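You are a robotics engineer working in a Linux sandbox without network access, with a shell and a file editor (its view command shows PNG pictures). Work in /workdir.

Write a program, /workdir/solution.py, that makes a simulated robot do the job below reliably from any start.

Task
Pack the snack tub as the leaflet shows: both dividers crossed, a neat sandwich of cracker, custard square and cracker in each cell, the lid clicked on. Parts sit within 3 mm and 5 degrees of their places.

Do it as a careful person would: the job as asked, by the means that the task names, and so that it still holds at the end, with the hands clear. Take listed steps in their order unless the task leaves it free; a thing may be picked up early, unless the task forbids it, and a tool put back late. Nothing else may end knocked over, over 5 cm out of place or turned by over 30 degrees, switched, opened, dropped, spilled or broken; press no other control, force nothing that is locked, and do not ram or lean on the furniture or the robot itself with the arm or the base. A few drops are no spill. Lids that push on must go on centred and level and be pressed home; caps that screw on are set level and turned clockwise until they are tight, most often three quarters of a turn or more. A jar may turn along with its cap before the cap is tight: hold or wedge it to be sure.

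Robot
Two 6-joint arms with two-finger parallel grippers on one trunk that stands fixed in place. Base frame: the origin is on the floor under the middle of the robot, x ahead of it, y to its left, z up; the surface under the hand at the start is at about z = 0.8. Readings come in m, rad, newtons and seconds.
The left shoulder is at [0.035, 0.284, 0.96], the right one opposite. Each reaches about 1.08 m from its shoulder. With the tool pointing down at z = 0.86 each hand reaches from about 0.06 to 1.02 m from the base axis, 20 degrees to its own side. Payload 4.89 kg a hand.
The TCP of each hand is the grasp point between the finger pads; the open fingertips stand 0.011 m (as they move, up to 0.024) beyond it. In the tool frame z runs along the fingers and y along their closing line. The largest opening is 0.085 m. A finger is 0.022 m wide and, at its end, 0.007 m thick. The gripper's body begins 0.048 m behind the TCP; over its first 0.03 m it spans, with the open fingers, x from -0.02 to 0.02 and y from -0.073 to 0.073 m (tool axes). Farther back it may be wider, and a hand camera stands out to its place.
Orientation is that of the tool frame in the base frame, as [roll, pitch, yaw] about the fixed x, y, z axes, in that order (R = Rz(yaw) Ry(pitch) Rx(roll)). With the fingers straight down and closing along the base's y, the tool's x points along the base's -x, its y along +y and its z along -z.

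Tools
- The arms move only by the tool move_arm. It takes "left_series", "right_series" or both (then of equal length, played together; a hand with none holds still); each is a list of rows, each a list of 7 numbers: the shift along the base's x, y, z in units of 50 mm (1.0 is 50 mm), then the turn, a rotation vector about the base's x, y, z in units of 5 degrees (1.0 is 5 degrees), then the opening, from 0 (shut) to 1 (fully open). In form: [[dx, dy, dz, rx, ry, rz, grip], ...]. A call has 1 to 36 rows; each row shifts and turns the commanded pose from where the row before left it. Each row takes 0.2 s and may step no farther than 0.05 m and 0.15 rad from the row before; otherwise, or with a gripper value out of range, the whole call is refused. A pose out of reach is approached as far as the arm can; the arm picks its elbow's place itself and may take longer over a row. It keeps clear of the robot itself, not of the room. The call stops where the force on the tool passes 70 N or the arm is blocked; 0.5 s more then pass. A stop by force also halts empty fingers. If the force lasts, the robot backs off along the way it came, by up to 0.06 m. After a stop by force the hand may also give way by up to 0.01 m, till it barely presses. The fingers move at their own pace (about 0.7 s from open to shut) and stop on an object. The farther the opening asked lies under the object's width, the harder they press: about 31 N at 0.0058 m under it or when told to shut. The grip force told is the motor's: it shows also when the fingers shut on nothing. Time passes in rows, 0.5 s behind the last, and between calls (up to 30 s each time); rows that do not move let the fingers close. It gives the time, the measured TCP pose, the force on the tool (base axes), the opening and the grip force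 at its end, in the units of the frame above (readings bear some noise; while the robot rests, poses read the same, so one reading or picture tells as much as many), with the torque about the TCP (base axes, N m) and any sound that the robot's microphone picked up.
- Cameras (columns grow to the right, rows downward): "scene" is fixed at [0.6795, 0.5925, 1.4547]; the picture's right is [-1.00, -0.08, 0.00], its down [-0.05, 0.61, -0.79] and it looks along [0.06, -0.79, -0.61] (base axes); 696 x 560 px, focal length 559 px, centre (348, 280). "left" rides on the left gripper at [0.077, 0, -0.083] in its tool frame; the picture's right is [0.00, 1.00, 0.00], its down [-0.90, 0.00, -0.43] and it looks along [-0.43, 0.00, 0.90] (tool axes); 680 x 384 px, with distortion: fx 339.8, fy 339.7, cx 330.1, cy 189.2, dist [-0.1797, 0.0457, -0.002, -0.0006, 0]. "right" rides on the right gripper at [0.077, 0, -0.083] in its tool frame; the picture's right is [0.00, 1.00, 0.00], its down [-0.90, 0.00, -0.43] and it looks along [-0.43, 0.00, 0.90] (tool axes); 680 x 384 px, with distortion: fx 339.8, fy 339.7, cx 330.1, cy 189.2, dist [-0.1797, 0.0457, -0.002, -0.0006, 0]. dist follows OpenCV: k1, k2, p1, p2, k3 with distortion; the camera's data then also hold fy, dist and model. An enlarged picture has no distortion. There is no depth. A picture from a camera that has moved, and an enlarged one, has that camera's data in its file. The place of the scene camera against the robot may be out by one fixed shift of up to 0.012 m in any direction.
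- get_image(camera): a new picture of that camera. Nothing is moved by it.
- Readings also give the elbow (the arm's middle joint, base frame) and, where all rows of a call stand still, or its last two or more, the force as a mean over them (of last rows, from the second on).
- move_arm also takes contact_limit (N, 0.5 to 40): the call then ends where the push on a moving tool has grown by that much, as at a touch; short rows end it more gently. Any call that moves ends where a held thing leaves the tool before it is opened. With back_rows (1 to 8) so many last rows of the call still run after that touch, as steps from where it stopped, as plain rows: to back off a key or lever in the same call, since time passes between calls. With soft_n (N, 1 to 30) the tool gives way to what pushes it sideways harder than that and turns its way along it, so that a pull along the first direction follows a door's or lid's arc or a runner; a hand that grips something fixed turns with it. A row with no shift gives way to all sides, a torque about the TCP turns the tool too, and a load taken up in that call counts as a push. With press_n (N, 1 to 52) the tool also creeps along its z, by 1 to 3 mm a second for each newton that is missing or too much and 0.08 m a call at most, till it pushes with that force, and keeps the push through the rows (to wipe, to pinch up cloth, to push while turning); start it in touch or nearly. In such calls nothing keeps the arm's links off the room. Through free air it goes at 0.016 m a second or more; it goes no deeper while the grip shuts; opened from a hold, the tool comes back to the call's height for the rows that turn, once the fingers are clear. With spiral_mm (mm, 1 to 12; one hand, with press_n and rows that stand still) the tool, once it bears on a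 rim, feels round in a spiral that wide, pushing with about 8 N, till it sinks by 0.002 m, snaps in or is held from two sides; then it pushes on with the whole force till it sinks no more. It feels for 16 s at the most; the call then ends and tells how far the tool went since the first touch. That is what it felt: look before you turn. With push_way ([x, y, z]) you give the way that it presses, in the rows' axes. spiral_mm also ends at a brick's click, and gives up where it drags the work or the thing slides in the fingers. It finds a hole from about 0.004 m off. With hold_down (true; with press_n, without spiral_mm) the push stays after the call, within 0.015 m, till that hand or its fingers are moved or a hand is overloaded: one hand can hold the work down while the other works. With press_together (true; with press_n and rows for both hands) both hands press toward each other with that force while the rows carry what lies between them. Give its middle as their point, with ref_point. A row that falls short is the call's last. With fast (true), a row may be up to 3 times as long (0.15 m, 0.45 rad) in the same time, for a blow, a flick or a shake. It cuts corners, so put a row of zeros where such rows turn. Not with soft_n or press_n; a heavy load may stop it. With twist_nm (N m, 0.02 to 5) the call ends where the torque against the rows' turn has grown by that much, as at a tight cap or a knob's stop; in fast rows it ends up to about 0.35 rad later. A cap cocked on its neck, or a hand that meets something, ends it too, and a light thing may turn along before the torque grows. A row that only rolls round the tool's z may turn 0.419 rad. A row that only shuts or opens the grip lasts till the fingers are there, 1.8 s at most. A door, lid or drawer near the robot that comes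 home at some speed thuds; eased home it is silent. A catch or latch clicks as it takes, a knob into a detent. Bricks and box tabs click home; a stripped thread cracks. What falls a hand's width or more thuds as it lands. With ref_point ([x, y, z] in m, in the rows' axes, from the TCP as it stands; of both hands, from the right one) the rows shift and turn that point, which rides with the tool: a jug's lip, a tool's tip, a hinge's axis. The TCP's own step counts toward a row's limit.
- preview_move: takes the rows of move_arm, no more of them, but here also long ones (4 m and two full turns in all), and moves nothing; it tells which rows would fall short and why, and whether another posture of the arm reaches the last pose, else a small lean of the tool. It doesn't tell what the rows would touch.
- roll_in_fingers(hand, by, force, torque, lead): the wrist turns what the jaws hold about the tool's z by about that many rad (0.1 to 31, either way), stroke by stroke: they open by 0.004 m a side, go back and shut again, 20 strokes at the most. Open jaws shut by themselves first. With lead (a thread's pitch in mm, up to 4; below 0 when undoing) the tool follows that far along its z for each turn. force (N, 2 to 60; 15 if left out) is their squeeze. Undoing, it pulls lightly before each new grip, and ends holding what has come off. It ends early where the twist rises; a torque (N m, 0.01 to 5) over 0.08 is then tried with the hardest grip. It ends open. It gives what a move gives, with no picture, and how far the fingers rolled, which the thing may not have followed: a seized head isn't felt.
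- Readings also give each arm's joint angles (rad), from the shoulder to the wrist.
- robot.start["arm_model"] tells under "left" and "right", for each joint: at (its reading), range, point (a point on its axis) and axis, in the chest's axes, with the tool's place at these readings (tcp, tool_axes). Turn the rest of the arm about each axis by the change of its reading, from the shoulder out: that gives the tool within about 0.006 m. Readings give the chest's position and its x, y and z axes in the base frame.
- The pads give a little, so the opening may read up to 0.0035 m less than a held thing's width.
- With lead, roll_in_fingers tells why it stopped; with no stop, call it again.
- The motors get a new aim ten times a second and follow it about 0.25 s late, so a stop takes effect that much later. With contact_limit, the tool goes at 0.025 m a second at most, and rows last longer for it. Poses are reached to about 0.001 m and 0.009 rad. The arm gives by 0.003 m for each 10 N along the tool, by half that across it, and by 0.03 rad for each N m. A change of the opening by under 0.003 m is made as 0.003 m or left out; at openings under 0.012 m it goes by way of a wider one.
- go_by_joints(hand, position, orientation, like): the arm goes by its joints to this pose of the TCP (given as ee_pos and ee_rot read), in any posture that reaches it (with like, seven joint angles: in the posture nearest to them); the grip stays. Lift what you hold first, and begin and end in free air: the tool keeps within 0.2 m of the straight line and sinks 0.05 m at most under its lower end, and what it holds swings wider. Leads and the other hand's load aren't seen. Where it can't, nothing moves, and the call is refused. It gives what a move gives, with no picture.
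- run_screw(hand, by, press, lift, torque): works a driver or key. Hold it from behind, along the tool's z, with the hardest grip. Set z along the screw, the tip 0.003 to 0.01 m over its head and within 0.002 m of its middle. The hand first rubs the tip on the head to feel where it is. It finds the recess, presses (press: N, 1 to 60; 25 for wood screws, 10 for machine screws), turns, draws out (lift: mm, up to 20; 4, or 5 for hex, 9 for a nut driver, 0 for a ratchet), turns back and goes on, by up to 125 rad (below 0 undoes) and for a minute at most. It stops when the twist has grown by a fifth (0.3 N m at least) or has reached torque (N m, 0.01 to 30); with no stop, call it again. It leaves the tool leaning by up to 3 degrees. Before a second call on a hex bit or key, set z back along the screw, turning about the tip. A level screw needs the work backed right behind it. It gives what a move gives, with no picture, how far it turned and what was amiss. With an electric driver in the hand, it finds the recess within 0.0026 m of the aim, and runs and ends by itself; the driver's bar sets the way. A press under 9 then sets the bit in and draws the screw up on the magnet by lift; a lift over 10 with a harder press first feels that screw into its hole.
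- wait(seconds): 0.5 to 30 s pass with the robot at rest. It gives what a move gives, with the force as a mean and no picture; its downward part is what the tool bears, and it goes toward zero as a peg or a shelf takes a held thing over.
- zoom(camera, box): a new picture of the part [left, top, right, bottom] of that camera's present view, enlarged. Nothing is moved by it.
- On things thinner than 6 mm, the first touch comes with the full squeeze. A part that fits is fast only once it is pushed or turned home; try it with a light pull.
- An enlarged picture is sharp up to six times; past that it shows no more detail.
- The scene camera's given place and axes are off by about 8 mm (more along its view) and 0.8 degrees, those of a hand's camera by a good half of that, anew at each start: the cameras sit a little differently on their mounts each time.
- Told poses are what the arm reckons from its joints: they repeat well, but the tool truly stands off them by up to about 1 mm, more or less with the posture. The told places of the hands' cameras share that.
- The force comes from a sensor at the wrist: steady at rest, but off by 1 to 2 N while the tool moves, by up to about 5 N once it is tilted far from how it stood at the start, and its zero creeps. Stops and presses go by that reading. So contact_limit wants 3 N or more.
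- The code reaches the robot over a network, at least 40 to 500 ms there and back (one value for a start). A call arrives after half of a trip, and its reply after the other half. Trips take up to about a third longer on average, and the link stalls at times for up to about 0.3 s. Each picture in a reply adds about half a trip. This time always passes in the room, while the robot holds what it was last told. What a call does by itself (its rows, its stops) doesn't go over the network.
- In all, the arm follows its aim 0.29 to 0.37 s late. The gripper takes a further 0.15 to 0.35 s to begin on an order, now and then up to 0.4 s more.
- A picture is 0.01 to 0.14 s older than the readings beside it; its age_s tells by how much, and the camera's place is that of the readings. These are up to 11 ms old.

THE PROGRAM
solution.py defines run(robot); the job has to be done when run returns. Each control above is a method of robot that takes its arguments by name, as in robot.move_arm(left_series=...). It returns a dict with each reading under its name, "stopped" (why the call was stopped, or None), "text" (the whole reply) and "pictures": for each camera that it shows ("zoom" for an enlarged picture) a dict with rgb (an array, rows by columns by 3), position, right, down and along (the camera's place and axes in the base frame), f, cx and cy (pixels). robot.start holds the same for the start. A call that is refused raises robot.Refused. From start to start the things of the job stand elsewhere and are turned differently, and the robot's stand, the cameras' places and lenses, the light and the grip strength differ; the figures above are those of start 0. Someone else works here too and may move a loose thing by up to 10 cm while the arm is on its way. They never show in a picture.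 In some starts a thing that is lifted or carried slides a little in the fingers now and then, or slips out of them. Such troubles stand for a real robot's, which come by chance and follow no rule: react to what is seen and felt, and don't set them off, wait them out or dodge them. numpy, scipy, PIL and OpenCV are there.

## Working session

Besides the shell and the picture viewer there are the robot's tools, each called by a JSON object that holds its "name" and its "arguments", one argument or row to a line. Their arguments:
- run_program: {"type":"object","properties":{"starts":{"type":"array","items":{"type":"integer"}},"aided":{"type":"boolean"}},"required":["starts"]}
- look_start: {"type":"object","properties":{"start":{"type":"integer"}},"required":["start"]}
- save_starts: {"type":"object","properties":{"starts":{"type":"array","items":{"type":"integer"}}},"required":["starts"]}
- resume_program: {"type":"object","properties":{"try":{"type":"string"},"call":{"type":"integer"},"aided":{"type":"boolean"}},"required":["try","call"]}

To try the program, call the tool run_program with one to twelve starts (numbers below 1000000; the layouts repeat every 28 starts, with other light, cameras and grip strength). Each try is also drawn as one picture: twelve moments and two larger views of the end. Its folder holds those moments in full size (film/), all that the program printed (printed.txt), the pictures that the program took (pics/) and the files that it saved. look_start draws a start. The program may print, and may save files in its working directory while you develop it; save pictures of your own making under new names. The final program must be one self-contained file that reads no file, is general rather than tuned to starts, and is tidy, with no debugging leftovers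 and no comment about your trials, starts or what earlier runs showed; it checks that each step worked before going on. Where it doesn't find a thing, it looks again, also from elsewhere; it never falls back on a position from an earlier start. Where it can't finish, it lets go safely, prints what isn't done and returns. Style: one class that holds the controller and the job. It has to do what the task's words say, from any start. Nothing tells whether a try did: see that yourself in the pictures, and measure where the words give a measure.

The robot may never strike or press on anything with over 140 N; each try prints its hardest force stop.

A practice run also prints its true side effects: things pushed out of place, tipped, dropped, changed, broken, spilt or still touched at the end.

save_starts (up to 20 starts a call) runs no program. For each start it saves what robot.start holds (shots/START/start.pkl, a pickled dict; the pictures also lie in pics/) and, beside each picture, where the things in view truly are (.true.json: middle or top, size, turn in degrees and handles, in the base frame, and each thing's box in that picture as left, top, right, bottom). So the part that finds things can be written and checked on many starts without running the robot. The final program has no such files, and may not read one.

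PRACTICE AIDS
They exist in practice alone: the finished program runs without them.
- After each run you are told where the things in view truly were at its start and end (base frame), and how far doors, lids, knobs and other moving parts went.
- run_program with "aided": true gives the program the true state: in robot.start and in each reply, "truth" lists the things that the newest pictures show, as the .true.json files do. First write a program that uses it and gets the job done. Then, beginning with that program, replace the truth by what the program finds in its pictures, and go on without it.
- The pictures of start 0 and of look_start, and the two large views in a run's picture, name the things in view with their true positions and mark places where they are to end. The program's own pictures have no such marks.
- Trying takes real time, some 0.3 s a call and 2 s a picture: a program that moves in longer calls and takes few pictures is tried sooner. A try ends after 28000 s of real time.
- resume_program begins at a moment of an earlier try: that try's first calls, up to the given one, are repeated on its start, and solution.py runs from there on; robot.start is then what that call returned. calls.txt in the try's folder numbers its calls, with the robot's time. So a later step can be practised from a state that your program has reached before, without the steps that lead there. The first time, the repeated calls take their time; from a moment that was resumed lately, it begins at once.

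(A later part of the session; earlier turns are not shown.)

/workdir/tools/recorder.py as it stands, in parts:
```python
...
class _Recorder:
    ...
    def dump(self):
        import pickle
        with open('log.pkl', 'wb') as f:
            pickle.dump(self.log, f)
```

{"name": "run_program", "arguments": {
  "starts": [0,2,10,11,13,15,17,19,22,25],
  "aided": true
}}

```text
start 0: the program ran to its end; ended at 91 s after 66 calls; force stops 0; side effects: none; picture: runs/007_start0/film.png
truly, at the start (base frame, m): snack tub middle [0.894, -0.205, 0.823], turned 91.0 degrees; long divider middle [0.891, -0.437, 0.823], turned -104.0 degrees; short divider middle [0.836, -0.424, 0.823], turned -104.0 degrees; plain cracker middle [0.662, 0.111, 0.817], turned -90.0 degrees; plain cracker middle [0.732, 0.109, 0.817], turned -90.0 degrees; custard square middle [0.649, -0.247, 0.813], turned -93.0 degrees; plain cracker middle [0.66, 0.021, 0.817], turned -92.0 degrees; plain cracker middle [0.73, 0.019, 0.817], turned -93.0 degrees; custard square middle [0.74, -0.354, 0.813], turned -19.0 degrees; plain cracker middle [0.658, -0.069, 0.817], turned -92.0 degrees; plain cracker middle [0.728, -0.071, 0.817], turned -93.0 degrees; custard square middle [0.718, -0.471, 0.805], turned 70.0 degrees; plain cracker middle [0.657, -0.159, 0.817], turned -89.0 degrees; plain cracker middle [0.727, -0.161, 0.817], turned -90.0 degrees; custard square middle [0.759, -0.254, 0.813], turned 168.0 degrees; snack tub lid middle [0.898, 0.083, 0.814], turned -87.0 degrees
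truly, at the end (base frame, m): snack tub middle [0.894, -0.205, 0.823], turned 91.0 degrees; long divider middle [0.891, -0.437, 0.823], turned -104.0 degrees; short divider middle [0.836, -0.424, 0.823], turned -104.0 degrees; plain cracker middle [0.662, 0.111, 0.817], turned -90.0 degrees; plain cracker middle [0.732, 0.109, 0.817], turned -90.0 degrees; custard square middle [0.649, -0.247, 0.813], turned -93.0 degrees; plain cracker middle [0.66, 0.021, 0.817], turned -92.0 degrees; plain cracker middle [0.73, 0.019, 0.817], turned -93.0 degrees; custard square middle [0.74, -0.354, 0.813], turned -19.0 degrees; plain cracker middle [0.658, -0.069, 0.817], turned -92.0 degrees; plain cracker middle [0.728, -0.071, 0.817], turned -93.0 degrees; custard square middle [0.718, -0.471, 0.805], turned 70.0 degrees; plain cracker middle [0.657, -0.159, 0.817], turned -89.0 degrees; plain cracker middle [0.727, -0.161, 0.817], turned -90.0 degrees; custard square middle [0.759, -0.254, 0.813], turned 168.0 degrees; snack tub lid middle [0.898, 0.083, 0.814], turned -87.0 degrees

start 2: the program ran to its end; ended at 84 s after 66 calls; force stops 0; side effects: none; picture: runs/007_start2/film.png
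truly, at the start (base frame, m): snack tub middle [0.941, -0.07, 0.823], turned -92.0 degrees; long divider middle [0.955, -0.303, 0.823], turned -105.0 degrees; short divider middle [0.901, -0.288, 0.823], turned -105.0 degrees; plain cracker middle [0.678, 0.25, 0.817], turned -88.0 degrees; plain cracker middle [0.748, 0.25, 0.817], turned -88.0 degrees; custard square middle [0.797, -0.31, 0.812], turned 83.0 degrees; plain cracker middle [0.678, 0.16, 0.817], turned -91.0 degrees; plain cracker middle [0.748, 0.16, 0.817], turned -92.0 degrees; custard square middle [0.725, -0.246, 0.813], turned 85.0 degrees; plain cracker middle [0.679, 0.07, 0.817], turned -90.0 degrees; plain cracker middle [0.749, 0.07, 0.817], turned -92.0 degrees; custard square middle [0.749, -0.412, 0.805], turned -86.0 degrees; plain cracker middle [0.679, -0.02, 0.817], turned -87.0 degrees; plain cracker middle [0.749, -0.02, 0.817], turned -89.0 degrees; custard square middle [0.679, -0.148, 0.813], turned -129.0 degrees; snack tub lid middle [0.931, 0.184, 0.814], turned -63.0 degrees
truly, at the end (base frame, m): snack tub middle [0.941, -0.07, 0.823], turned -92.0 degrees; long divider middle [0.955, -0.303, 0.823], turned -105.0 degrees; short divider middle [0.901, -0.288, 0.823], turned -105.0 degrees; plain cracker middle [0.748, 0.25, 0.817], turned -88.0 degrees; custard square middle [0.797, -0.31, 0.812], turned 83.0 degrees; plain cracker middle [0.678, 0.16, 0.817], turned -91.0 degrees; plain cracker middle [0.748, 0.16, 0.817], turned -92.0 degrees; custard square middle [0.725, -0.246, 0.813], turned 85.0 degrees; plain cracker middle [0.679, 0.07, 0.817], turned -90.0 degrees; plain cracker middle [0.749, 0.07, 0.817], turned -92.0 degrees; custard square middle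 [0.749, -0.412, 0.805], turned -86.0 degrees; plain cracker middle [0.679, -0.02, 0.817], turned -87.0 degrees; plain cracker middle [0.749, -0.02, 0.817], turned -89.0 degrees; custard square middle [0.679, -0.148, 0.813], turned -129.0 degrees; snack tub lid middle [0.931, 0.184, 0.814], turned -63.0 degrees; slatted trivet middle [0.713, 0.115, 0.807], turned -90.0 degrees

start 10: the program ran to its end; ended at 88 s after 66 calls; force stops 0; side effects: none; picture: runs/007_start10/film.png
truly, at the start (base frame, m): snack tub middle [0.892, -0.162, 0.823], turned -99.0 degrees; long divider middle [0.9, -0.416, 0.823], turned -70.0 degrees; short divider middle [0.848, -0.435, 0.823], turned -70.0 degrees; plain cracker middle [0.653, 0.175, 0.817], turned -88.0 degrees; plain cracker middle [0.723, 0.175, 0.817], turned -88.0 degrees; custard square middle [0.728, -0.18, 0.813], turned 123.0 degrees; plain cracker middle [0.653, 0.085, 0.817], turned -91.0 degrees; plain cracker middle [0.723, 0.085, 0.817], turned -92.0 degrees; custard square middle [0.623, -0.412, 0.81], turned -48.0 degrees; plain cracker middle [0.653, -0.005, 0.817], turned -90.0 degrees; plain cracker middle [0.723, -0.005, 0.817], turned -92.0 degrees; custard square middle [0.615, -0.241, 0.813], turned -104.0 degrees; plain cracker middle [0.653, -0.095, 0.817], turned -88.0 degrees; plain cracker middle [0.723, -0.095, 0.817], turned -89.0 degrees; custard square middle [0.734, -0.285, 0.813], turned -31.0 degrees; snack tub lid middle [0.921, 0.133, 0.814], turned -62.0 degrees
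truly, at the end (base frame, m): snack tub middle [0.892, -0.162, 0.823], turned -99.0 degrees; long divider middle [0.9, -0.416, 0.823], turned -70.0 degrees; short divider middle [0.848, -0.435, 0.823], turned -70.0 degrees; plain cracker middle [0.723, 0.175, 0.817], turned -88.0 degrees; custard square middle [0.728, -0.18, 0.813], turned 123.0 degrees; plain cracker middle [0.653, 0.085, 0.817], turned -91.0 degrees; plain cracker middle [0.723, 0.085, 0.817], turned -92.0 degrees; custard square middle [0.638, -0.468, 0.805], turned -43.0 degrees; plain cracker middle [0.653, -0.005, 0.817], turned -90.0 degrees; plain cracker middle [0.723, -0.005, 0.817], turned -92.0 degrees; custard square middle [0.615, -0.241, 0.813], turned -104.0 degrees; plain cracker middle [0.653, -0.095, 0.817], turned -88.0 degrees; plain cracker middle [0.723, -0.095, 0.817], turned -89.0 degrees; custard square middle [0.734, -0.285, 0.813], turned -31.0 degrees; snack tub lid middle [0.921, 0.133, 0.814], turned -62.0 degrees; slatted trivet middle [0.688, 0.04, 0.807], turned -90.0 degrees

start 11: the program ran to its end; ended at 89 s after 66 calls; force stops 0; side effects: none; picture: runs/007_start11/film.png
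truly, at the start (base frame, m): snack tub middle [0.848, -0.248, 0.823], turned -82.0 degrees; long divider middle [0.862, -0.495, 0.823], turned -64.0 degrees; short divider middle [0.811, -0.519, 0.823], turned -64.0 degrees; plain cracker middle [0.596, 0.081, 0.817], turned -90.0 degrees; plain cracker middle [0.666, 0.079, 0.817], turned -90.0 degrees; custard square middle [0.679, -0.307, 0.813], turned -90.0 degrees; plain cracker middle [0.593, -0.009, 0.817], turned -93.0 degrees; plain cracker middle [0.663, -0.011, 0.817], turned -94.0 degrees; custard square middle [0.679, -0.399, 0.813], turned -91.0 degrees; plain cracker middle [0.591, -0.099, 0.817], turned -92.0 degrees; plain cracker middle [0.661, -0.101, 0.817], turned -94.0 degrees; custard square middle [0.7, -0.59, 0.805], turned 47.0 degrees; plain cracker middle [0.588, -0.189, 0.817], turned -89.0 degrees; plain cracker middle [0.658, -0.191, 0.817], turned -91.0 degrees; custard square middle [0.594, -0.33, 0.813], turned -124.0 degrees; snack tub lid middle [0.819, 0.006, 0.814], turned -107.0 degrees
truly, at the end (base frame, m): snack tub middle [0.848, -0.248, 0.823], turned -82.0 degrees; long divider middle [0.862, -0.495, 0.823], turned -64.0 degrees; short divider middle [0.811, -0.519, 0.823], turned -64.0 degrees; plain cracker middle [0.596, 0.081, 0.817], turned -90.0 degrees; plain cracker middle [0.666, 0.079, 0.817], turned -90.0 degrees; custard square middle [0.679, -0.307, 0.813], turned -90.0 degrees; plain cracker middle [0.593, -0.009, 0.817], turned -93.0 degrees; plain cracker middle [0.663, -0.011, 0.817], turned -94.0 degrees; custard square middle [0.679, -0.399, 0.813], turned -91.0 degrees; plain cracker middle [0.591, -0.099, 0.817], turned -92.0 degrees;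 plain cracker middle [0.661, -0.101, 0.817], turned -94.0 degrees; custard square middle [0.7, -0.59, 0.805], turned 47.0 degrees; plain cracker middle [0.588, -0.189, 0.817], turned -89.0 degrees; plain cracker middle [0.658, -0.191, 0.817], turned -91.0 degrees; custard square middle [0.594, -0.33, 0.813], turned -124.0 degrees; snack tub lid middle [0.819, 0.006, 0.814], turned -107.0 degrees

start 13: the program ran to its end; ended at 94 s after 66 calls; force stops 0; side effects: none; picture: runs/007_start13/film.png
truly, at the start (base frame, m): snack tub middle [0.936, -0.233, 0.823], turned -109.0 degrees; long divider middle [0.942, -0.503, 0.823], turned -107.0 degrees; short divider middle [0.888, -0.487, 0.823], turned -107.0 degrees; plain cracker middle [0.7, 0.062, 0.817], turned -86.0 degrees; plain cracker middle [0.77, 0.065, 0.817], turned -86.0 degrees; custard square middle [0.775, -0.352, 0.813], turned -92.0 degrees; plain cracker middle [0.704, -0.028, 0.817], turned -89.0 degrees; plain cracker middle [0.774, -0.025, 0.817], turned -90.0 degrees; custard square middle [0.79, -0.458, 0.813], turned -39.0 degrees; plain cracker middle [0.708, -0.118, 0.817], turned -88.0 degrees; plain cracker middle [0.778, -0.115, 0.817], turned -90.0 degrees; custard square middle [0.678, -0.313, 0.813], turned -66.0 degrees; plain cracker middle [0.712, -0.208, 0.817], turned -85.0 degrees; plain cracker middle [0.782, -0.205, 0.817], turned -87.0 degrees; custard square middle [0.671, -0.496, 0.813], turned -45.0 degrees; snack tub lid middle [0.938, 0.025, 0.814], turned -100.0 degrees
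truly, at the end (base frame, m): snack tub middle [0.936, -0.233, 0.823], turned -109.0 degrees; long divider middle [0.942, -0.503, 0.823], turned -107.0 degrees; short divider middle [0.888, -0.487, 0.823], turned -107.0 degrees; plain cracker middle [0.7, 0.062, 0.817], turned -86.0 degrees; plain cracker middle [0.77, 0.065, 0.817], turned -86.0 degrees; custard square middle [0.775, -0.352, 0.813], turned -92.0 degrees; plain cracker middle [0.704, -0.028, 0.817], turned -89.0 degrees; plain cracker middle [0.774, -0.025, 0.817], turned -90.0 degrees; custard square middle [0.79, -0.458, 0.813], turned -39.0 degrees; plain cracker middle [0.708, -0.118, 0.817], turned -88.0 degrees; plain cracker middle [0.778, -0.115, 0.817], turned -90.0 degrees; custard square middle [0.678, -0.313, 0.813], turned -66.0 degrees; plain cracker middle [0.712, -0.208, 0.817], turned -85.0 degrees; plain cracker middle [0.782, -0.205, 0.817], turned -87.0 degrees; custard square middle [0.671, -0.496, 0.813], turned -45.0 degrees; snack tub lid middle [0.938, 0.025, 0.814], turned -100.0 degrees

start 15: the program ran to its end; ended at 77 s after 66 calls; force stops 0; side effects: none; picture: runs/007_start15/film.png
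truly, at the start (base frame, m): snack tub middle [0.907, -0.128, 0.823], turned -91.0 degrees; long divider middle [0.953, -0.34, 0.823], turned -128.0 degrees; short divider middle [0.908, -0.306, 0.823], turned -128.0 degrees; plain cracker middle [0.692, 0.163, 0.817], turned -88.0 degrees; plain cracker middle [0.762, 0.164, 0.817], turned -88.0 degrees; custard square middle [0.731, -0.211, 0.813], turned -94.0 degrees; plain cracker middle [0.693, 0.073, 0.817], turned -90.0 degrees; plain cracker middle [0.763, 0.074, 0.817], turned -91.0 degrees; custard square middle [0.697, -0.424, 0.805], turned -117.0 degrees; plain cracker middle [0.694, -0.017, 0.817], turned -90.0 degrees; plain cracker middle [0.764, -0.016, 0.817], turned -91.0 degrees; custard square middle [0.779, -0.305, 0.813], turned 177.0 degrees; plain cracker middle [0.696, -0.107, 0.817], turned -87.0 degrees; plain cracker middle [0.766, -0.106, 0.817], turned -88.0 degrees; custard square middle [0.869, -0.47, 0.805], turned 80.0 degrees; snack tub lid middle [0.896, 0.108, 0.814], turned -90.0 degrees
truly, at the end (base frame, m): snack tub middle [0.907, -0.128, 0.823], turned -91.0 degrees; long divider middle [0.953, -0.34, 0.823], turned -128.0 degrees; short divider middle [0.908, -0.306, 0.823], turned -128.0 degrees; plain cracker middle [0.692, 0.163, 0.817], turned -88.0 degrees; plain cracker middle [0.762, 0.164, 0.817], turned -88.0 degrees; custard square middle [0.731, -0.211, 0.813], turned -94.0 degrees; plain cracker middle [0.693, 0.073, 0.817], turned -90.0 degrees; plain cracker middle [0.763, 0.074, 0.817], turned -91.0 degrees; custard square middle [0.697, -0.424, 0.805], turned -117.0 degrees; plain cracker middle [0.694, -0.017, 0.817], turned -90.0 degrees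; plain cracker middle [0.764, -0.016, 0.817], turned -91.0 degrees; custard square middle [0.779, -0.305, 0.813], turned 177.0 degrees; plain cracker middle [0.696, -0.107, 0.817], turned -87.0 degrees; plain cracker middle [0.766, -0.106, 0.817], turned -88.0 degrees; custard square middle [0.869, -0.47, 0.805], turned 80.0 degrees; snack tub lid middle [0.896, 0.108, 0.814], turned -90.0 degrees

start 17: the program ran to its end; ended at 95 s after 66 calls; force stops 0; side effects: none; picture: runs/007_start17/film.png
truly, at the start (base frame, m): snack tub middle [0.923, -0.156, 0.823], turned -97.0 degrees; long divider middle [0.961, -0.394, 0.823], turned -63.0 degrees; short divider middle [0.911, -0.419, 0.823], turned -63.0 degrees; plain cracker middle [0.718, 0.225, 0.817], turned -89.0 degrees; plain cracker middle [0.788, 0.224, 0.817], turned -89.0 degrees; custard square middle [0.805, -0.453, 0.805], turned 91.0 degrees; plain cracker middle [0.717, 0.135, 0.817], turned -91.0 degrees; plain cracker middle [0.787, 0.134, 0.817], turned -93.0 degrees; custard square middle [0.776, -0.364, 0.813], turned 168.0 degrees; plain cracker middle [0.717, 0.045, 0.817], turned -91.0 degrees; plain cracker middle [0.787, 0.044, 0.817], turned -93.0 degrees; custard square middle [0.722, -0.203, 0.813], turned 153.0 degrees; plain cracker middle [0.716, -0.045, 0.817], turned -88.0 degrees; plain cracker middle [0.786, -0.046, 0.817], turned -90.0 degrees; custard square middle [0.662, -0.327, 0.813], turned -80.0 degrees; snack tub lid middle [0.915, 0.103, 0.814], turned -90.0 degrees
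truly, at the end (base frame, m): snack tub middle [0.923, -0.156, 0.823], turned -97.0 degrees; long divider middle [0.961, -0.394, 0.823], turned -63.0 degrees; short divider middle [0.911, -0.419, 0.823], turned -63.0 degrees; plain cracker middle [0.718, 0.225, 0.817], turned -89.0 degrees; plain cracker middle [0.788, 0.224, 0.817], turned -89.0 degrees; custard square middle [0.805, -0.453, 0.805], turned 91.0 degrees; plain cracker middle [0.717, 0.135, 0.817], turned -91.0 degrees; plain cracker middle [0.787, 0.134, 0.817], turned -93.0 degrees; custard square middle [0.776, -0.364, 0.813], turned 168.0 degrees; plain cracker middle [0.717, 0.045, 0.817], turned -91.0 degrees; plain cracker middle [0.787, 0.044, 0.817], turned -93.0 degrees; custard square middle [0.722, -0.203, 0.813], turned 153.0 degrees; plain cracker middle [0.716, -0.045, 0.817], turned -88.0 degrees; plain cracker middle [0.786, -0.046, 0.817], turned -90.0 degrees; custard square middle [0.662, -0.327, 0.813], turned -80.0 degrees; snack tub lid middle [0.915, 0.103, 0.814], turned -90.0 degrees

start 19: the program ran to its end; ended at 90 s after 66 calls; force stops 0; side effects: none; picture: runs/007_start19/film.png
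truly, at the start (base frame, m): snack tub middle [0.91, -0.147, 0.823], turned -180.0 degrees; long divider middle [0.889, -0.448, 0.823], turned -79.0 degrees; short divider middle [0.834, -0.459, 0.823], turned -79.0 degrees; plain cracker middle [0.665, 0.149, 0.817], turned -88.0 degrees; plain cracker middle [0.735, 0.15, 0.817], turned -88.0 degrees; custard square middle [0.692, -0.401, 0.813], turned -82.0 degrees; plain cracker middle [0.666, 0.059, 0.817], turned -91.0 degrees; plain cracker middle [0.736, 0.06, 0.817], turned -92.0 degrees; custard square middle [0.739, -0.485, 0.81], turned -99.0 degrees; plain cracker middle [0.667, -0.031, 0.817], turned -90.0 degrees; plain cracker middle [0.737, -0.03, 0.817], turned -92.0 degrees; custard square middle [0.667, -0.269, 0.813], turned 134.0 degrees; plain cracker middle [0.667, -0.121, 0.817], turned -87.0 degrees; plain cracker middle [0.737, -0.12, 0.817], turned -89.0 degrees; custard square middle [0.614, -0.447, 0.813], turned 80.0 degrees; snack tub lid middle [0.904, 0.084, 0.814], turned -98.0 degrees
truly, at the end (base frame, m): snack tub middle [0.91, -0.147, 0.823], turned -180.0 degrees; long divider middle [0.889, -0.448, 0.823], turned -79.0 degrees; short divider middle [0.834, -0.459, 0.823], turned -79.0 degrees; plain cracker middle [0.665, 0.149, 0.817], turned -88.0 degrees; plain cracker middle [0.735, 0.15, 0.817], turned -88.0 degrees; custard square middle [0.692, -0.401, 0.813], turned -82.0 degrees; plain cracker middle [0.666, 0.059, 0.817], turned -91.0 degrees; plain cracker middle [0.736, 0.06, 0.817], turned -92.0 degrees; custard square middle [0.739, -0.485, 0.81], turned -99.0 degrees; plain cracker middle [0.667, -0.031, 0.817], turned -90.0 degrees; plain cracker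 middle [0.737, -0.03, 0.817], turned -92.0 degrees; custard square middle [0.667, -0.269, 0.813], turned 134.0 degrees; plain cracker middle [0.667, -0.121, 0.817], turned -87.0 degrees; plain cracker middle [0.737, -0.12, 0.817], turned -89.0 degrees; custard square middle [0.614, -0.447, 0.813], turned 80.0 degrees; snack tub lid middle [0.904, 0.084, 0.814], turned -98.0 degrees

start 22: the program ran to its end; ended at 70 s after 66 calls; force stops 0; side effects: none; picture: runs/007_start22/film.png
truly, at the start (base frame, m): snack tub middle [0.947, -0.182, 0.823], turned -124.0 degrees; long divider middle [0.959, -0.46, 0.823], turned -60.0 degrees; short divider middle [0.91, -0.488, 0.823], turned -60.0 degrees; plain cracker middle [0.691, 0.105, 0.817], turned -90.0 degrees; plain cracker middle [0.761, 0.103, 0.817], turned -90.0 degrees; custard square middle [0.773, -0.288, 0.813], turned -87.0 degrees; plain cracker middle [0.688, 0.016, 0.817], turned -93.0 degrees; plain cracker middle [0.758, 0.013, 0.817], turned -94.0 degrees; custard square middle [0.794, -0.542, 0.805], turned -162.0 degrees; plain cracker middle [0.686, -0.074, 0.817], turned -92.0 degrees; plain cracker middle [0.756, -0.077, 0.817], turned -94.0 degrees; custard square middle [0.678, -0.3, 0.813], turned 29.0 degrees; plain cracker middle [0.683, -0.164, 0.817], turned -89.0 degrees; plain cracker middle [0.753, -0.167, 0.817], turned -91.0 degrees; custard square middle [0.71, -0.383, 0.813], turned -89.0 degrees; snack tub lid middle [0.916, 0.08, 0.814], turned -109.0 degrees
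truly, at the end (base frame, m): snack tub middle [0.947, -0.182, 0.823], turned -124.0 degrees; long divider middle [0.959, -0.46, 0.823], turned -60.0 degrees; short divider middle [0.91, -0.488, 0.823], turned -60.0 degrees; plain cracker middle [0.691, 0.105, 0.817], turned -90.0 degrees; plain cracker middle [0.761, 0.103, 0.817], turned -90.0 degrees; custard square middle [0.773, -0.288, 0.813], turned -87.0 degrees; plain cracker middle [0.688, 0.016, 0.817], turned -93.0 degrees; plain cracker middle [0.758, 0.013, 0.817], turned -94.0 degrees; custard square middle [0.794, -0.542, 0.805], turned -162.0 degrees; plain cracker middle [0.686, -0.074, 0.817], turned -92.0 degrees; plain cracker middle [0.756, -0.077, 0.817], turned -94.0 degrees; custard square middle [0.678, -0.3, 0.813], turned 29.0 degrees; plain cracker middle [0.683, -0.164, 0.817], turned -89.0 degrees; plain cracker middle [0.753, -0.167, 0.817], turned -91.0 degrees; custard square middle [0.71, -0.383, 0.813], turned -89.0 degrees; snack tub lid middle [0.916, 0.08, 0.814], turned -109.0 degrees

start 25: the program ran to its end; ended at 73 s after 66 calls; force stops 0; side effects: none; picture: runs/007_start25/film.png
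truly, at the start (base frame, m): snack tub middle [0.967, -0.089, 0.823], turned 25.0 degrees; long divider middle [0.978, -0.33, 0.823], turned -58.0 degrees; short divider middle [0.93, -0.359, 0.823], turned -58.0 degrees; plain cracker middle [0.712, 0.21, 0.817], turned -94.0 degrees; plain cracker middle [0.781, 0.203, 0.817], turned -94.0 degrees; custard square middle [0.776, -0.282, 0.813], turned -4.0 degrees; plain cracker middle [0.702, 0.121, 0.817], turned -97.0 degrees; plain cracker middle [0.772, 0.114, 0.817], turned -98.0 degrees; custard square middle [0.706, -0.375, 0.813], turned -104.0 degrees; plain cracker middle [0.693, 0.031, 0.817], turned -96.0 degrees; plain cracker middle [0.763, 0.024, 0.817], turned -98.0 degrees; custard square middle [0.807, -0.351, 0.813], turned 93.0 degrees; plain cracker middle [0.684, -0.058, 0.817], turned -93.0 degrees; plain cracker middle [0.754, -0.066, 0.817], turned -95.0 degrees; custard square middle [0.683, -0.236, 0.813], turned 127.0 degrees; snack tub lid middle [0.922, 0.208, 0.814], turned -93.0 degrees
truly, at the end (base frame, m): snack tub middle [0.967, -0.089, 0.823], turned 25.0 degrees; long divider middle [0.978, -0.33, 0.823], turned -58.0 degrees; short divider middle [0.93, -0.359, 0.823], turned -58.0 degrees; plain cracker middle [0.712, 0.21, 0.817], turned -94.0 degrees; plain cracker middle [0.781, 0.203, 0.817], turned -94.0 degrees; custard square middle [0.776, -0.282, 0.813], turned -4.0 degrees; plain cracker middle [0.702, 0.121, 0.817], turned -97.0 degrees; plain cracker middle [0.772, 0.114, 0.817], turned -98.0 degrees; custard square middle [0.706, -0.375, 0.813], turned -104.0 degrees; plain cracker middle [0.693, 0.031, 0.817], turned -96.0 degrees; plain cracker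 middle [0.763, 0.024, 0.817], turned -98.0 degrees; custard square middle [0.807, -0.351, 0.813], turned 93.0 degrees; plain cracker middle [0.684, -0.058, 0.817], turned -93.0 degrees; plain cracker middle [0.754, -0.066, 0.817], turned -95.0 degrees; custard square middle [0.683, -0.236, 0.813], turned 127.0 degrees; snack tub lid middle [0.922, 0.208, 0.814], turned -93.0 degrees
```

```bash
cd /workdir; cat > tools/data.py <<'E'
import pickle,numpy as np,glob
from PIL import Image,ImageDraw
np.set_printoptions(precision=4,suppress=True,linewidth=200)
STARTS=[0,2,10,11,13,15,17,19,22,25]
def load(run): return pickle.load(open(f'/workdir/runs/{run}/log.pkl','rb'))
def shots(log,tag=None,hand=None):
    out=[]
    for i,e in enumerate(log):
        if e['call']=='get_image' and (tag is None or e['tag']==tag) and (hand is None or e['args']['camera']==hand):
            out.append(dict(pic=e['reply']['pictures'][e['args']['camera']],hand=e['args']['camera'],truth=e['reply'].get('truth'),prev=log[i-1]['reply'],tag=e['tag'],i=i))
    return out
def sheet(ims,out,cols=3,scale=1.0,labels=None):
    ims=[Image.fromarray(np.clip(i,0,255).astype(np.uint8)).convert('RGB') for i in ims]
    ims=[i.resize((int(i.width*scale),int(i.height*scale)),Image.LANCZOS) for i in ims]
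    w=max(i.width for i in ims);h=max(i.height for i in ims)
    W=Image.new('RGB',(w*cols,h*((len(ims)+cols-1)//cols)))
    for k,i in enumerate(ims):
        if labels is not None: ImageDraw.Draw(i).text((3,3),str(labels[k]),fill=(255,255,0))
        W.paste(i,((k%cols)*w,(k//cols)*h))
    W.save('/workdir/view/'+out)
E
python3 - <<'E'
import sys; sys.path.insert(0,'tools')
from data import *
ims=[];lab=[]
for s in [2,10,11,13,15,22,25]:
    L=load(f'007_start{s}')
    for tag,k in (('survey',3),('tub',1),('div',0)):
        ims.append(shots(L,tag,'right')[k]['pic']['rgb']); lab.append(f'{s} {tag}')
sheet(ims,'a.png',3,0.75,lab)
E
```

```text
(no output)
```

View /workdir/view/a.png

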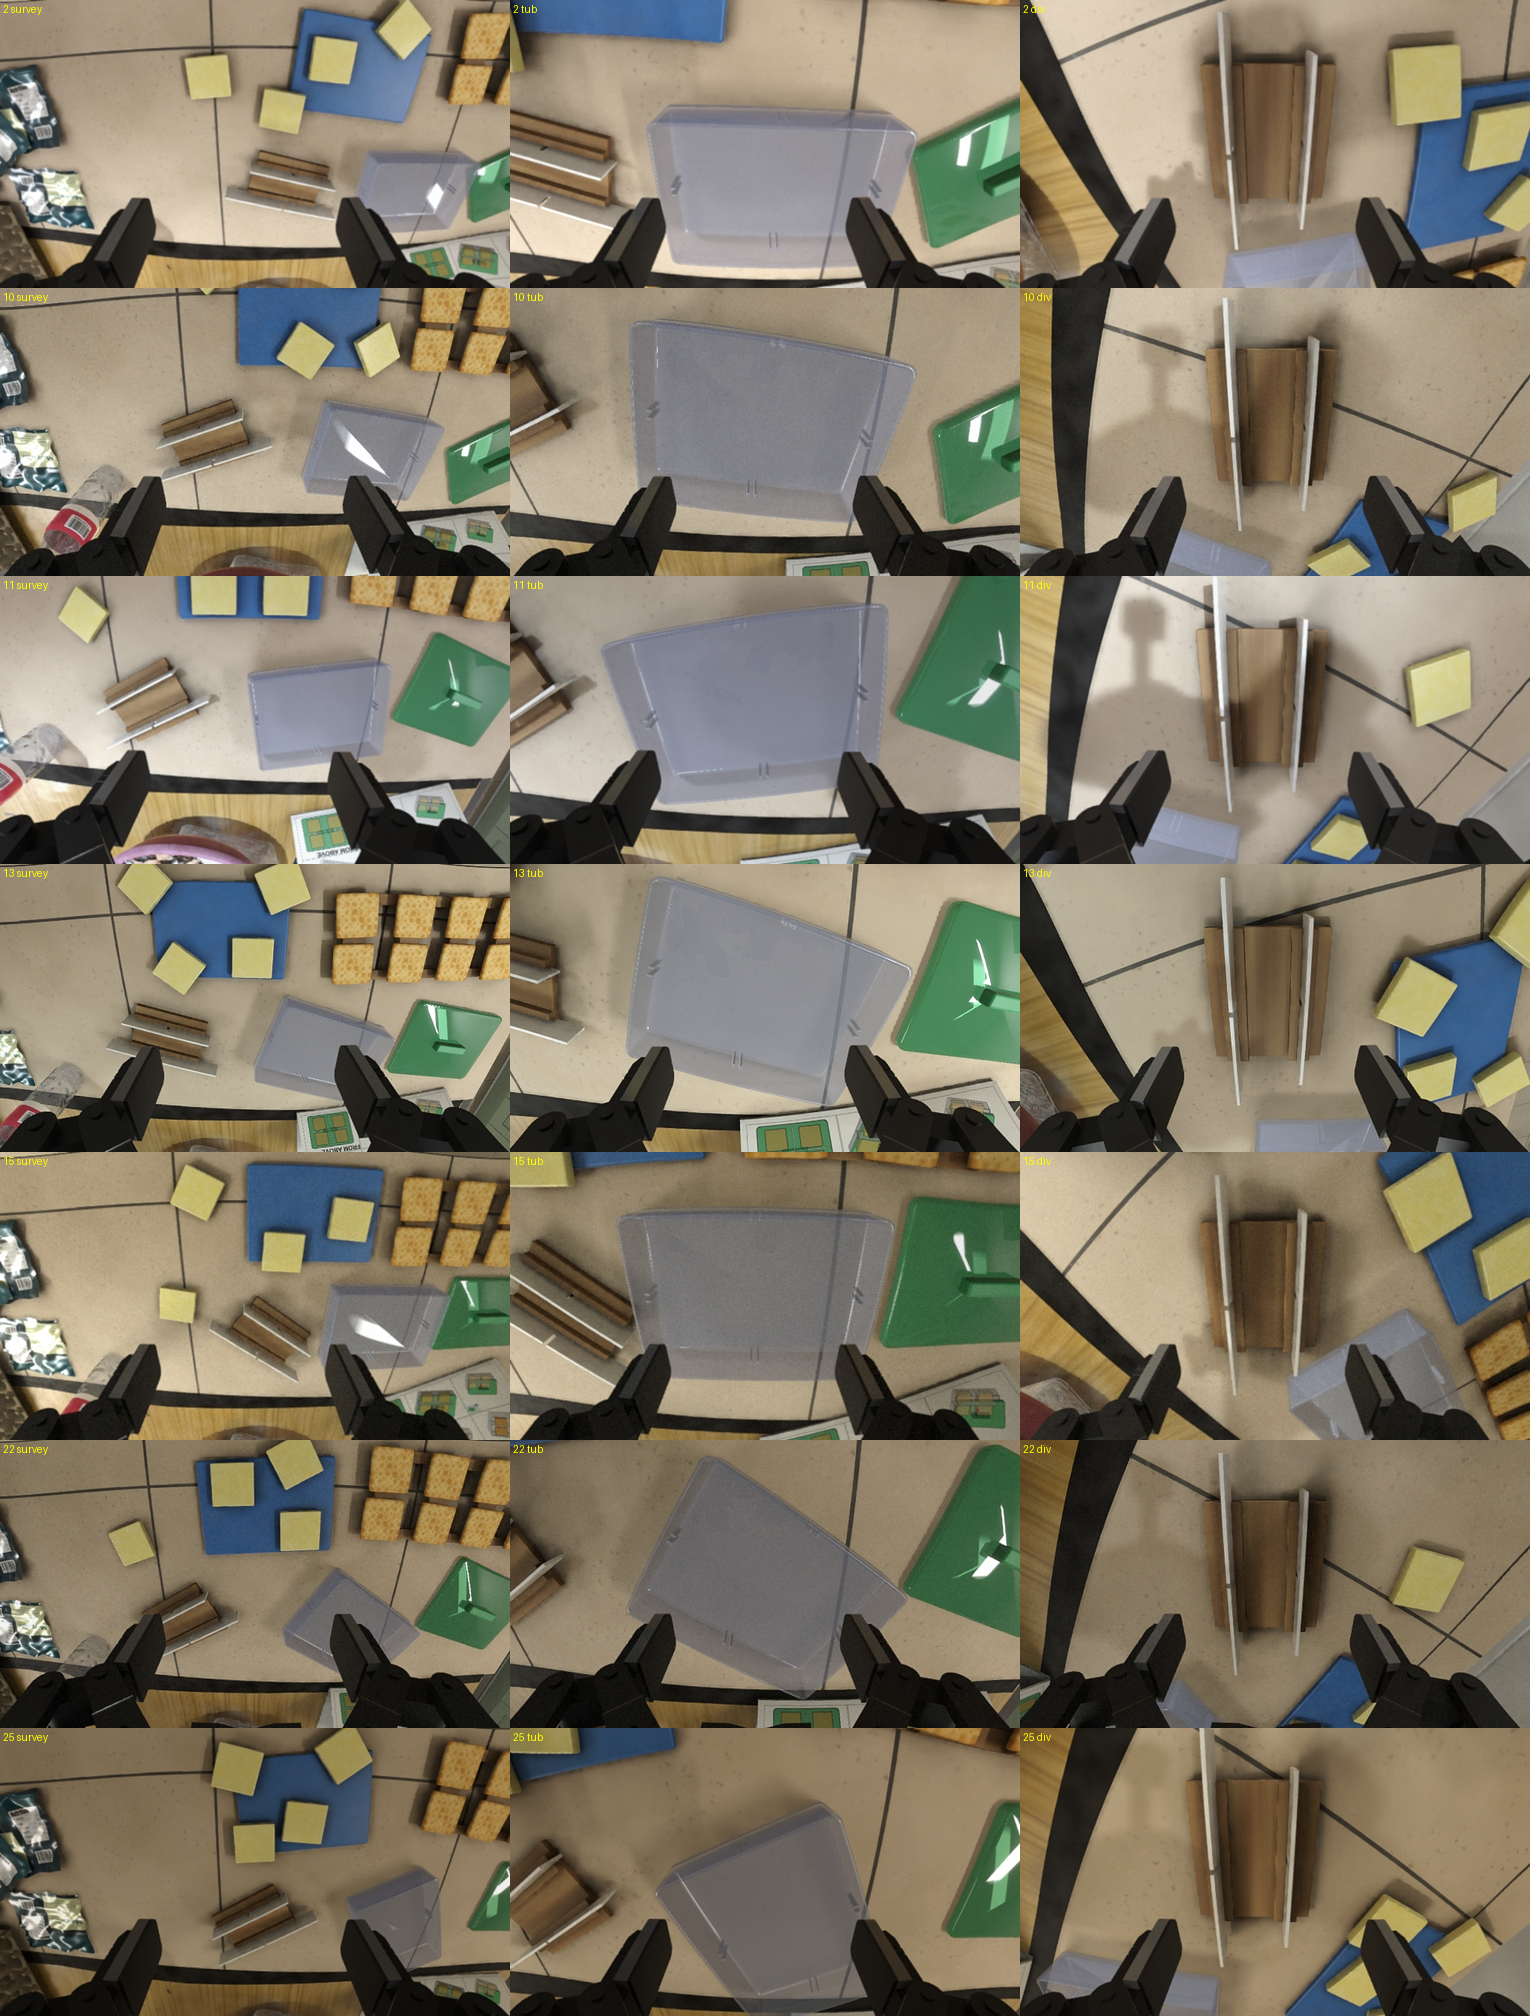

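```bash
cd /workdir; cat > src/a_geometry.py <<'E'
"""Packs a snack tub: crossed dividers, four cracker sandwiches and the lid."""
from types import SimpleNamespace

import cv2
import numpy as np
from scipy.optimize import least_squares
from scipy.spatial.transform import Rotation

UP = np.array([0.0, 0.0, 1.0])
FINGERS_DOWN = np.diag([-1.0, 1.0, -1.0])
MAX_OPENING = 0.085


# ---------------------------------------------------------------- poses

def pose_of(position, rotation=None):
    pose = np.eye(4)
    pose[:3, 3] = position
    if rotation is not None:
        pose[:3, :3] = rotation
    return pose


def turn(axis, degrees):
    return Rotation.from_euler(axis, degrees, degrees=True).as_matrix()


def flat_pose(x, y, z, yaw):
    return pose_of([x, y, z], turn("z", yaw))


def small_move(twist):
    """The pose made of a shift and a rotation vector."""
    return pose_of(twist[:3], Rotation.from_rotvec(twist[3:]).as_matrix())


def shifted(pose, shift):
    moved = pose.copy()
    moved[:3, 3] += shift
    return moved


def apply(pose, points):
    return np.asarray(points) @ pose[:3, :3].T + pose[:3, 3]


def inverse(pose):
    return pose_of(-pose[:3, :3].T @ pose[:3, 3], pose[:3, :3].T)


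def yaw_of(pose):
    return np.degrees(np.arctan2(pose[1, 0], pose[0, 0]))


def tilt_of(pose):
    return np.degrees(np.arccos(np.clip(abs(pose[2, 2]), 0.0, 1.0)))


def wrap(angle, period=360.0):
    return (angle + period / 2) % period - period / 2


def gap(a, b):
    """Distance of two poses in the table's plane."""
    return np.linalg.norm(a[:2, 3] - b[:2, 3])


def tool_rotation(yaw, lean=0.0, roll=0.0):
    """Fingers down; at yaw 0 they close along y and a lean points them ahead."""
    return turn("z", yaw) @ FINGERS_DOWN @ turn("y", -lean) @ turn("x", roll)


def tool_yaw(pose):
    return np.degrees(np.arctan2(-pose[0, 1], pose[1, 1]))


def tip_length(opening):
    """How far the fingertips stand beyond the TCP: they swing on a parallel linkage."""
    return np.sqrt(0.0575 ** 2 - (opening / 2 - 0.0055) ** 2) - 0.033


def box_corners(low, high):
    return np.array([[x, y, z] for x in (low[0], high[0]) for y in (low[1], high[1])
                     for z in (low[2], high[2])])
E
cat > src/b_views.py <<'E'


# ---------------------------------------------------------------- pictures

def make_view(picture, correction=np.eye(4)):
    """A picture with its lens and its camera's pose, corrected for the camera's seat."""
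    axes = np.column_stack([picture["right"], picture["down"], picture["along"]])
    told = pose_of(picture["position"], Rotation.from_matrix(axes).as_matrix())
    lens = np.array([[picture["f"], 0, picture["cx"]],
                     [0, picture.get("fy", picture["f"]), picture["cy"]], [0, 0, 1.0]])
    rgb = np.asarray(picture["rgb"], np.float32)
    return SimpleNamespace(rgb=rgb, told=told, pose=told @ correction, lens=lens,
                           dist=np.array(picture.get("dist", np.zeros(5)), float),
                           clear=np.ones(rgb.shape[:2], np.float32), cues={})


def project(view, points):
    local = apply(inverse(view.pose), points)
    depth = np.maximum(local[..., 2], 1e-3)
    x, y = np.clip(local[..., 0] / depth, -4, 4), np.clip(local[..., 1] / depth, -4, 4)
    k1, k2, p1, p2, k3 = view.dist
    r2 = x * x + y * y
    radial = 1 + r2 * (k1 + r2 * (k2 + r2 * k3))
    u = x * radial + 2 * p1 * x * y + p2 * (r2 + 2 * x * x)
    v = y * radial + p1 * (r2 + 2 * y * y) + 2 * p2 * x * y
    return np.stack([u * view.lens[0, 0] + view.lens[0, 2], v * view.lens[1, 1] + view.lens[1, 2]], -1)


def sample(image, pixels):
    """Bilinear samples at an array of rows of pixels; zero outside the picture."""
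    pixels = np.asarray(pixels, np.float32)
    return cv2.remap(image, pixels[..., 0], pixels[..., 1], cv2.INTER_LINEAR,
                     borderMode=cv2.BORDER_CONSTANT, borderValue=0)


def plane_grid(low, high, step, z):
    """Points of a level plane: rows run along x, columns along y."""
    x, y = np.meshgrid(np.arange(low[0], high[0], step), np.arange(low[1], high[1], step), indexing="ij")
    return np.stack([x, y, np.full_like(x, z)], -1)


def silhouette_mask(view, corners, margin):
    """The pixels that a convex body covers, grown by a margin in pixels."""
    share = np.linspace(0, 1, 5)[:, None, None, None]
    points = (corners[:, None] * share + corners[None] * (1 - share)).reshape(-1, 3)
    points = points[apply(inverse(view.pose), points)[:, 2] > 0.01]
    mask = np.zeros(view.clear.shape, np.uint8)
    if len(points) >= 3:
        hull = cv2.convexHull(np.clip(project(view, points), -3000, 3000).round().astype(np.int32))
        cv2.fillConvexPoly(mask, hull, 1)
        if margin > 0:
            cv2.polylines(mask, [hull], True, 1, 2 * int(margin))
    return mask > 0


def finger_boxes(opening):
    """Boxes (low and high corner, tool frame) that hold one finger and its links."""
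    face, tip = opening / 2, tip_length(opening)
    return [((-0.011, face, tip - 0.038), (0.011, face + 0.0075, tip)),
            ((-0.008, face, tip - 0.038), (0.008, face + 0.0135, tip - 0.005)),
            ((-0.0195, face, tip - 0.054), (0.0195, face + 0.032, tip - 0.037)),
            ((-0.020, 0.0, -0.075), (0.020, face + 0.036, tip - 0.050))]


def hide_fingers(view, tool, opening, margin):
    for low, high in finger_boxes(opening):
        for side in (1, -1):
            corners = apply(tool, box_corners(low, high) * [1, side, 1])
            view.clear[silhouette_mask(view, corners, margin)] = 0
    view.clear[:2] = view.clear[-2:] = view.clear[:, :2] = view.clear[:, -2:] = 0


# ---------------------------------------------------------------- camera seat

def track_texture(views, middle):
    """Rays (camera axes) to the same spots of texture in several views, NaN where unseen."""
    step = 0.0007
    grid = plane_grid(middle[:2] - 0.2, middle[:2] + 0.2, step, middle[2])
    flats, masks = [], []
    for view in views:
        pixels = project(view, grid)
        grey = np.log(sample(view.rgb.mean(2), pixels) + 8)
        detail = cv2.GaussianBlur(grey, (0, 0), 1.0) - cv2.GaussianBlur(grey, (0, 0), 7.0)
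        flats.append((128 + 120 * np.tanh(detail * 7)).astype(np.uint8))
        masks.append(cv2.erode((sample(view.clear, pixels) > 0.99).astype(np.uint8), np.ones((25, 25))))
    spots = cv2.goodFeaturesToTrack(flats[0], 700, 0.02, 8, mask=masks[0], blockSize=7)
    if spots is None:
        return np.zeros((0, len(views), 3))
    rays = np.full((len(spots), len(views), 3), np.nan)
    options = dict(winSize=(21, 21), maxLevel=3, criteria=(3, 40, 0.005))
    for k, view in enumerate(views):
        there, found, _ = cv2.calcOpticalFlowPyrLK(flats[0], flats[k], spots, None, **options)
        back, returned, _ = cv2.calcOpticalFlowPyrLK(flats[k], flats[0], there, None, **options)
        good = (found & returned).ravel().astype(bool) & (np.linalg.norm(back - spots, axis=2).ravel() < 0.4)
        good &= sample(masks[k], there).ravel() > 0
        points = grid[0, 0] + np.column_stack([there[:, 0, 1], there[:, 0, 0], np.zeros(len(there))]) * step
        local = apply(inverse(view.pose), points[good])
        rays[good, k] = local / np.linalg.norm(local, axis=1, keepdims=True)
    return rays[np.isfinite(rays[..., 0]).sum(1) >= 4]


def intersect_rays(poses, rays):
    """The point nearest to each bundle of rays, and how far each ray misses it."""
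    seen = np.isfinite(rays[..., :1])
    ways = np.einsum("kij,nkj->nki", poses[:, :3, :3], np.nan_to_num(rays))
    across = (np.eye(3) - ways[..., None] * ways[..., None, :]) * seen[..., None]
    origins = poses[:, :3, 3]
    points = np.linalg.solve(across.sum(1), np.einsum("nkij,kj->ni", across, origins)[..., None])[..., 0]
    return points, np.einsum("nkij,nkj->nki", across, points[:, None] - origins)


def solve_seat(views, middle):
    """How the camera sits against its told pose, so that all views agree; None if unsure."""
    told = np.array([view.told for view in views])
    twist = np.zeros(6)
    for _ in range(2):
        rays = track_texture(views, middle)
        for limit in (0.0015, 0.0007, None):
            if len(rays) < 25:
                return None
            twist = least_squares(lambda t: intersect_rays(told @ small_move(t), rays)[1].ravel() * 1e3,
                                  twist, loss="soft_l1", f_scale=0.2, x_scale=1e-3).x
            points, misses = intersect_rays(told @ small_move(twist), rays)
            if limit:
                rays = rays[np.linalg.norm(misses, axis=2).max(1) < limit]
        for view in views:
            view.pose = view.told @ small_move(twist)
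    return SimpleNamespace(seat=small_move(twist), twist=twist, points=points, misses=misses, rays=rays)
E
cat > tools/t_calib.py <<'E'
import sys,time; sys.path.insert(0,'tools')
from data import *
exec(open('src/a_geometry.py').read()+open('src/b_views.py').read())
a=np.arctan2(0.4303,0.9027)
MOUNT=pose_of([0.077,0,-0.083],np.array([[0,1,0],[-np.cos(a),0,-np.sin(a)],[-np.sin(a),0,np.cos(a)]]).T)
seats={}
for s in STARTS:
  L=load(f'007_start{s}')
  for h in ('right','left'):
    S=shots(L,'calib',h); V=[make_view(x['pic']) for x in S]
    for v in V: hide_fingers(v,v.told@inverse(MOUNT),0.085,16)
    V[0],V[1]=V[1],V[0]
    mid=apply(V[0].told,[0,0,0.2]); t=time.time()
    r=solve_seat(V,mid); seats[s,h]=r.seat
    z=r.points[:,2]; zc=z[(z>0.816)&(z<0.823)]; zt=z[(z>0.796)&(z<0.804)]
    seen=np.isfinite(r.rays[...,0])
    pv=np.array([r.misses[seen[:,k],k].mean(0) for k in range(len(V))])
    print(s,h[0],len(z),(r.twist*1e3).round(1),'rms %.3f perview %.3f'%(np.sqrt((r.misses**2).sum()/seen.sum())*1e3,np.sqrt((pv**2).sum(1).mean())*1e3),'zc %.4f(%d) zt %.4f(%d)'%(np.median(zc),len(zc),np.median(zt),len(zt)),seen.sum(0),'%.1fs'%(time.time()-t))
pickle.dump(seats,open('view/seats.pkl','wb'))
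E
python3 tools/t_calib.py
```

```text
0 r 190 [ 3.5 -1.3 -6.6 -5.9  5.6  0.2] rms 0.210 perview 0.126 zc 0.8180(170) zt 0.7994(14) [190 178 120 116 157 185 110] 0.4s
0 l 213 [ 5.3  2.7 -0.8  7.4 -4.8  7.4] rms 0.234 perview 0.162 zc 0.8195(210) zt 0.8030(3) [213 191 151 204 174 156 154] 0.4s
2 r 179 [ 1.2 -2.9  5.8  3.7 -0.5 -0.3] rms 0.219 perview 0.165 zc 0.8194(168) zt 0.8004(7) [179 169 113 116 147 175 113] 0.4s
2 l 198 [-4.2 -7.  -1.5  1.5  3.4 -1.3] rms 0.209 perview 0.151 zc 0.8195(191) zt 0.8032(5) [198 184 136 195 168 146 139] 0.4s
10 r 193 [ -3.5  -1.2   3.5 -10.5   3.4   5.3] rms 0.201 perview 0.097 zc 0.8183(183) zt 0.8017(6) [193 186 116 112 164 188 105] 0.4s
10 l 216 [ 3.2 -1.  -8.8 -5.2  4.1 -1.8] rms 0.214 perview 0.165 zc 0.8190(210) zt 0.8002(5) [216 199 157 206 195 164 154] 0.4s
11 r 200 [ 2.8  5.9  2.4 -3.4  7.9  2.2] rms 0.225 perview 0.150 zc 0.8182(186) zt 0.8002(13) [200 187 132 129 161 188 116] 0.5s
11 l 209 [ 1.2 -1.2  6.  -3.   4.3  2.5] rms 0.207 perview 0.145 zc 0.8187(203) zt 0.8008(4) [209 191 145 204 182 151 142] 0.4s
13 r 201 [-2.2  2.6  0.4  5.3 12.3  5.3] rms 0.174 perview 0.091 zc 0.8175(171) zt 0.7996(17) [201 193 127 130 168 199 119] 0.4s
13 l 181 [-2.9 -0.4  3.4 -8.6 -4.4  6.9] rms 0.202 perview 0.103 zc 0.8191(172) zt 0.7999(4) [181 170 122 177 155 136 133] 0.4s
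15 r 232 [ 3.3 -3.3 -6.8 -1.2 -3.4  1.7] rms 0.201 perview 0.087 zc 0.8184(212) zt 0.8016(16) [232 217 147 151 200 221 158] 0.5s
15 l 211 [-2.3 -1.3  0.7  2.7  1.1 -1.8] rms 0.178 perview 0.066 zc 0.8194(202) zt 0.8002(6) [211 186 145 206 164 162 153] 0.4s
17 r 180 [-4.1 -2.3 -6.4 -3.6 -1.8  0.4] rms 0.168 perview 0.074 zc 0.8189(158) zt 0.7994(20) [180 170 121 119 153 173 119] 0.4s
17 l 215 [-0.1  0.6 -2.  -6.   1.5 13.4] rms 0.225 perview 0.135 zc 0.8198(208) zt 0.8011(4) [215 191 154 211 181 158 154] 0.4s
19 r 233 [-0.8  0.7  3.4  2.2 -2.5 -0.5] rms 0.182 perview 0.086 zc 0.8176(208) zt 0.7984(17) [233 219 139 148 194 225 139] 0.4s
19 l 211 [ 4.4  2.  -4.5  2.6  8.7  0.7] rms 0.198 perview 0.134 zc 0.8188(208) zt 0.8007(2) [211 194 145 208 189 153 146] 0.4s
22 r 215 [ 1.1  5.9 -7.8 -0.2 -7.4  1.2] rms 0.205 perview 0.109 zc 0.8182(187) zt 0.7999(18) [215 198 146 139 172 206 134] 0.5s
22 l 222 [-1.3  1.2 -0.9  0.3  2.3 12.1] rms 0.194 perview 0.110 zc 0.8205(214) zt 0.8010(5) [222 203 151 214 184 162 150] 0.4s
25 r 202 [-1.6 -0.8  4.4 -3.6 -0.1 -6. ] rms 0.292 perview 0.214 zc 0.8182(171) zt 0.8006(22) [202 188 125 131 160 189 122] 0.4s
25 l 189 [-1.4 -1.6 -5.2 -1.4  5.7 -3.5] rms 0.291 perview 0.244 zc 0.8200(185) zt 0.8004(3) [189 175 128 185 151 136 128] 0.4s
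```

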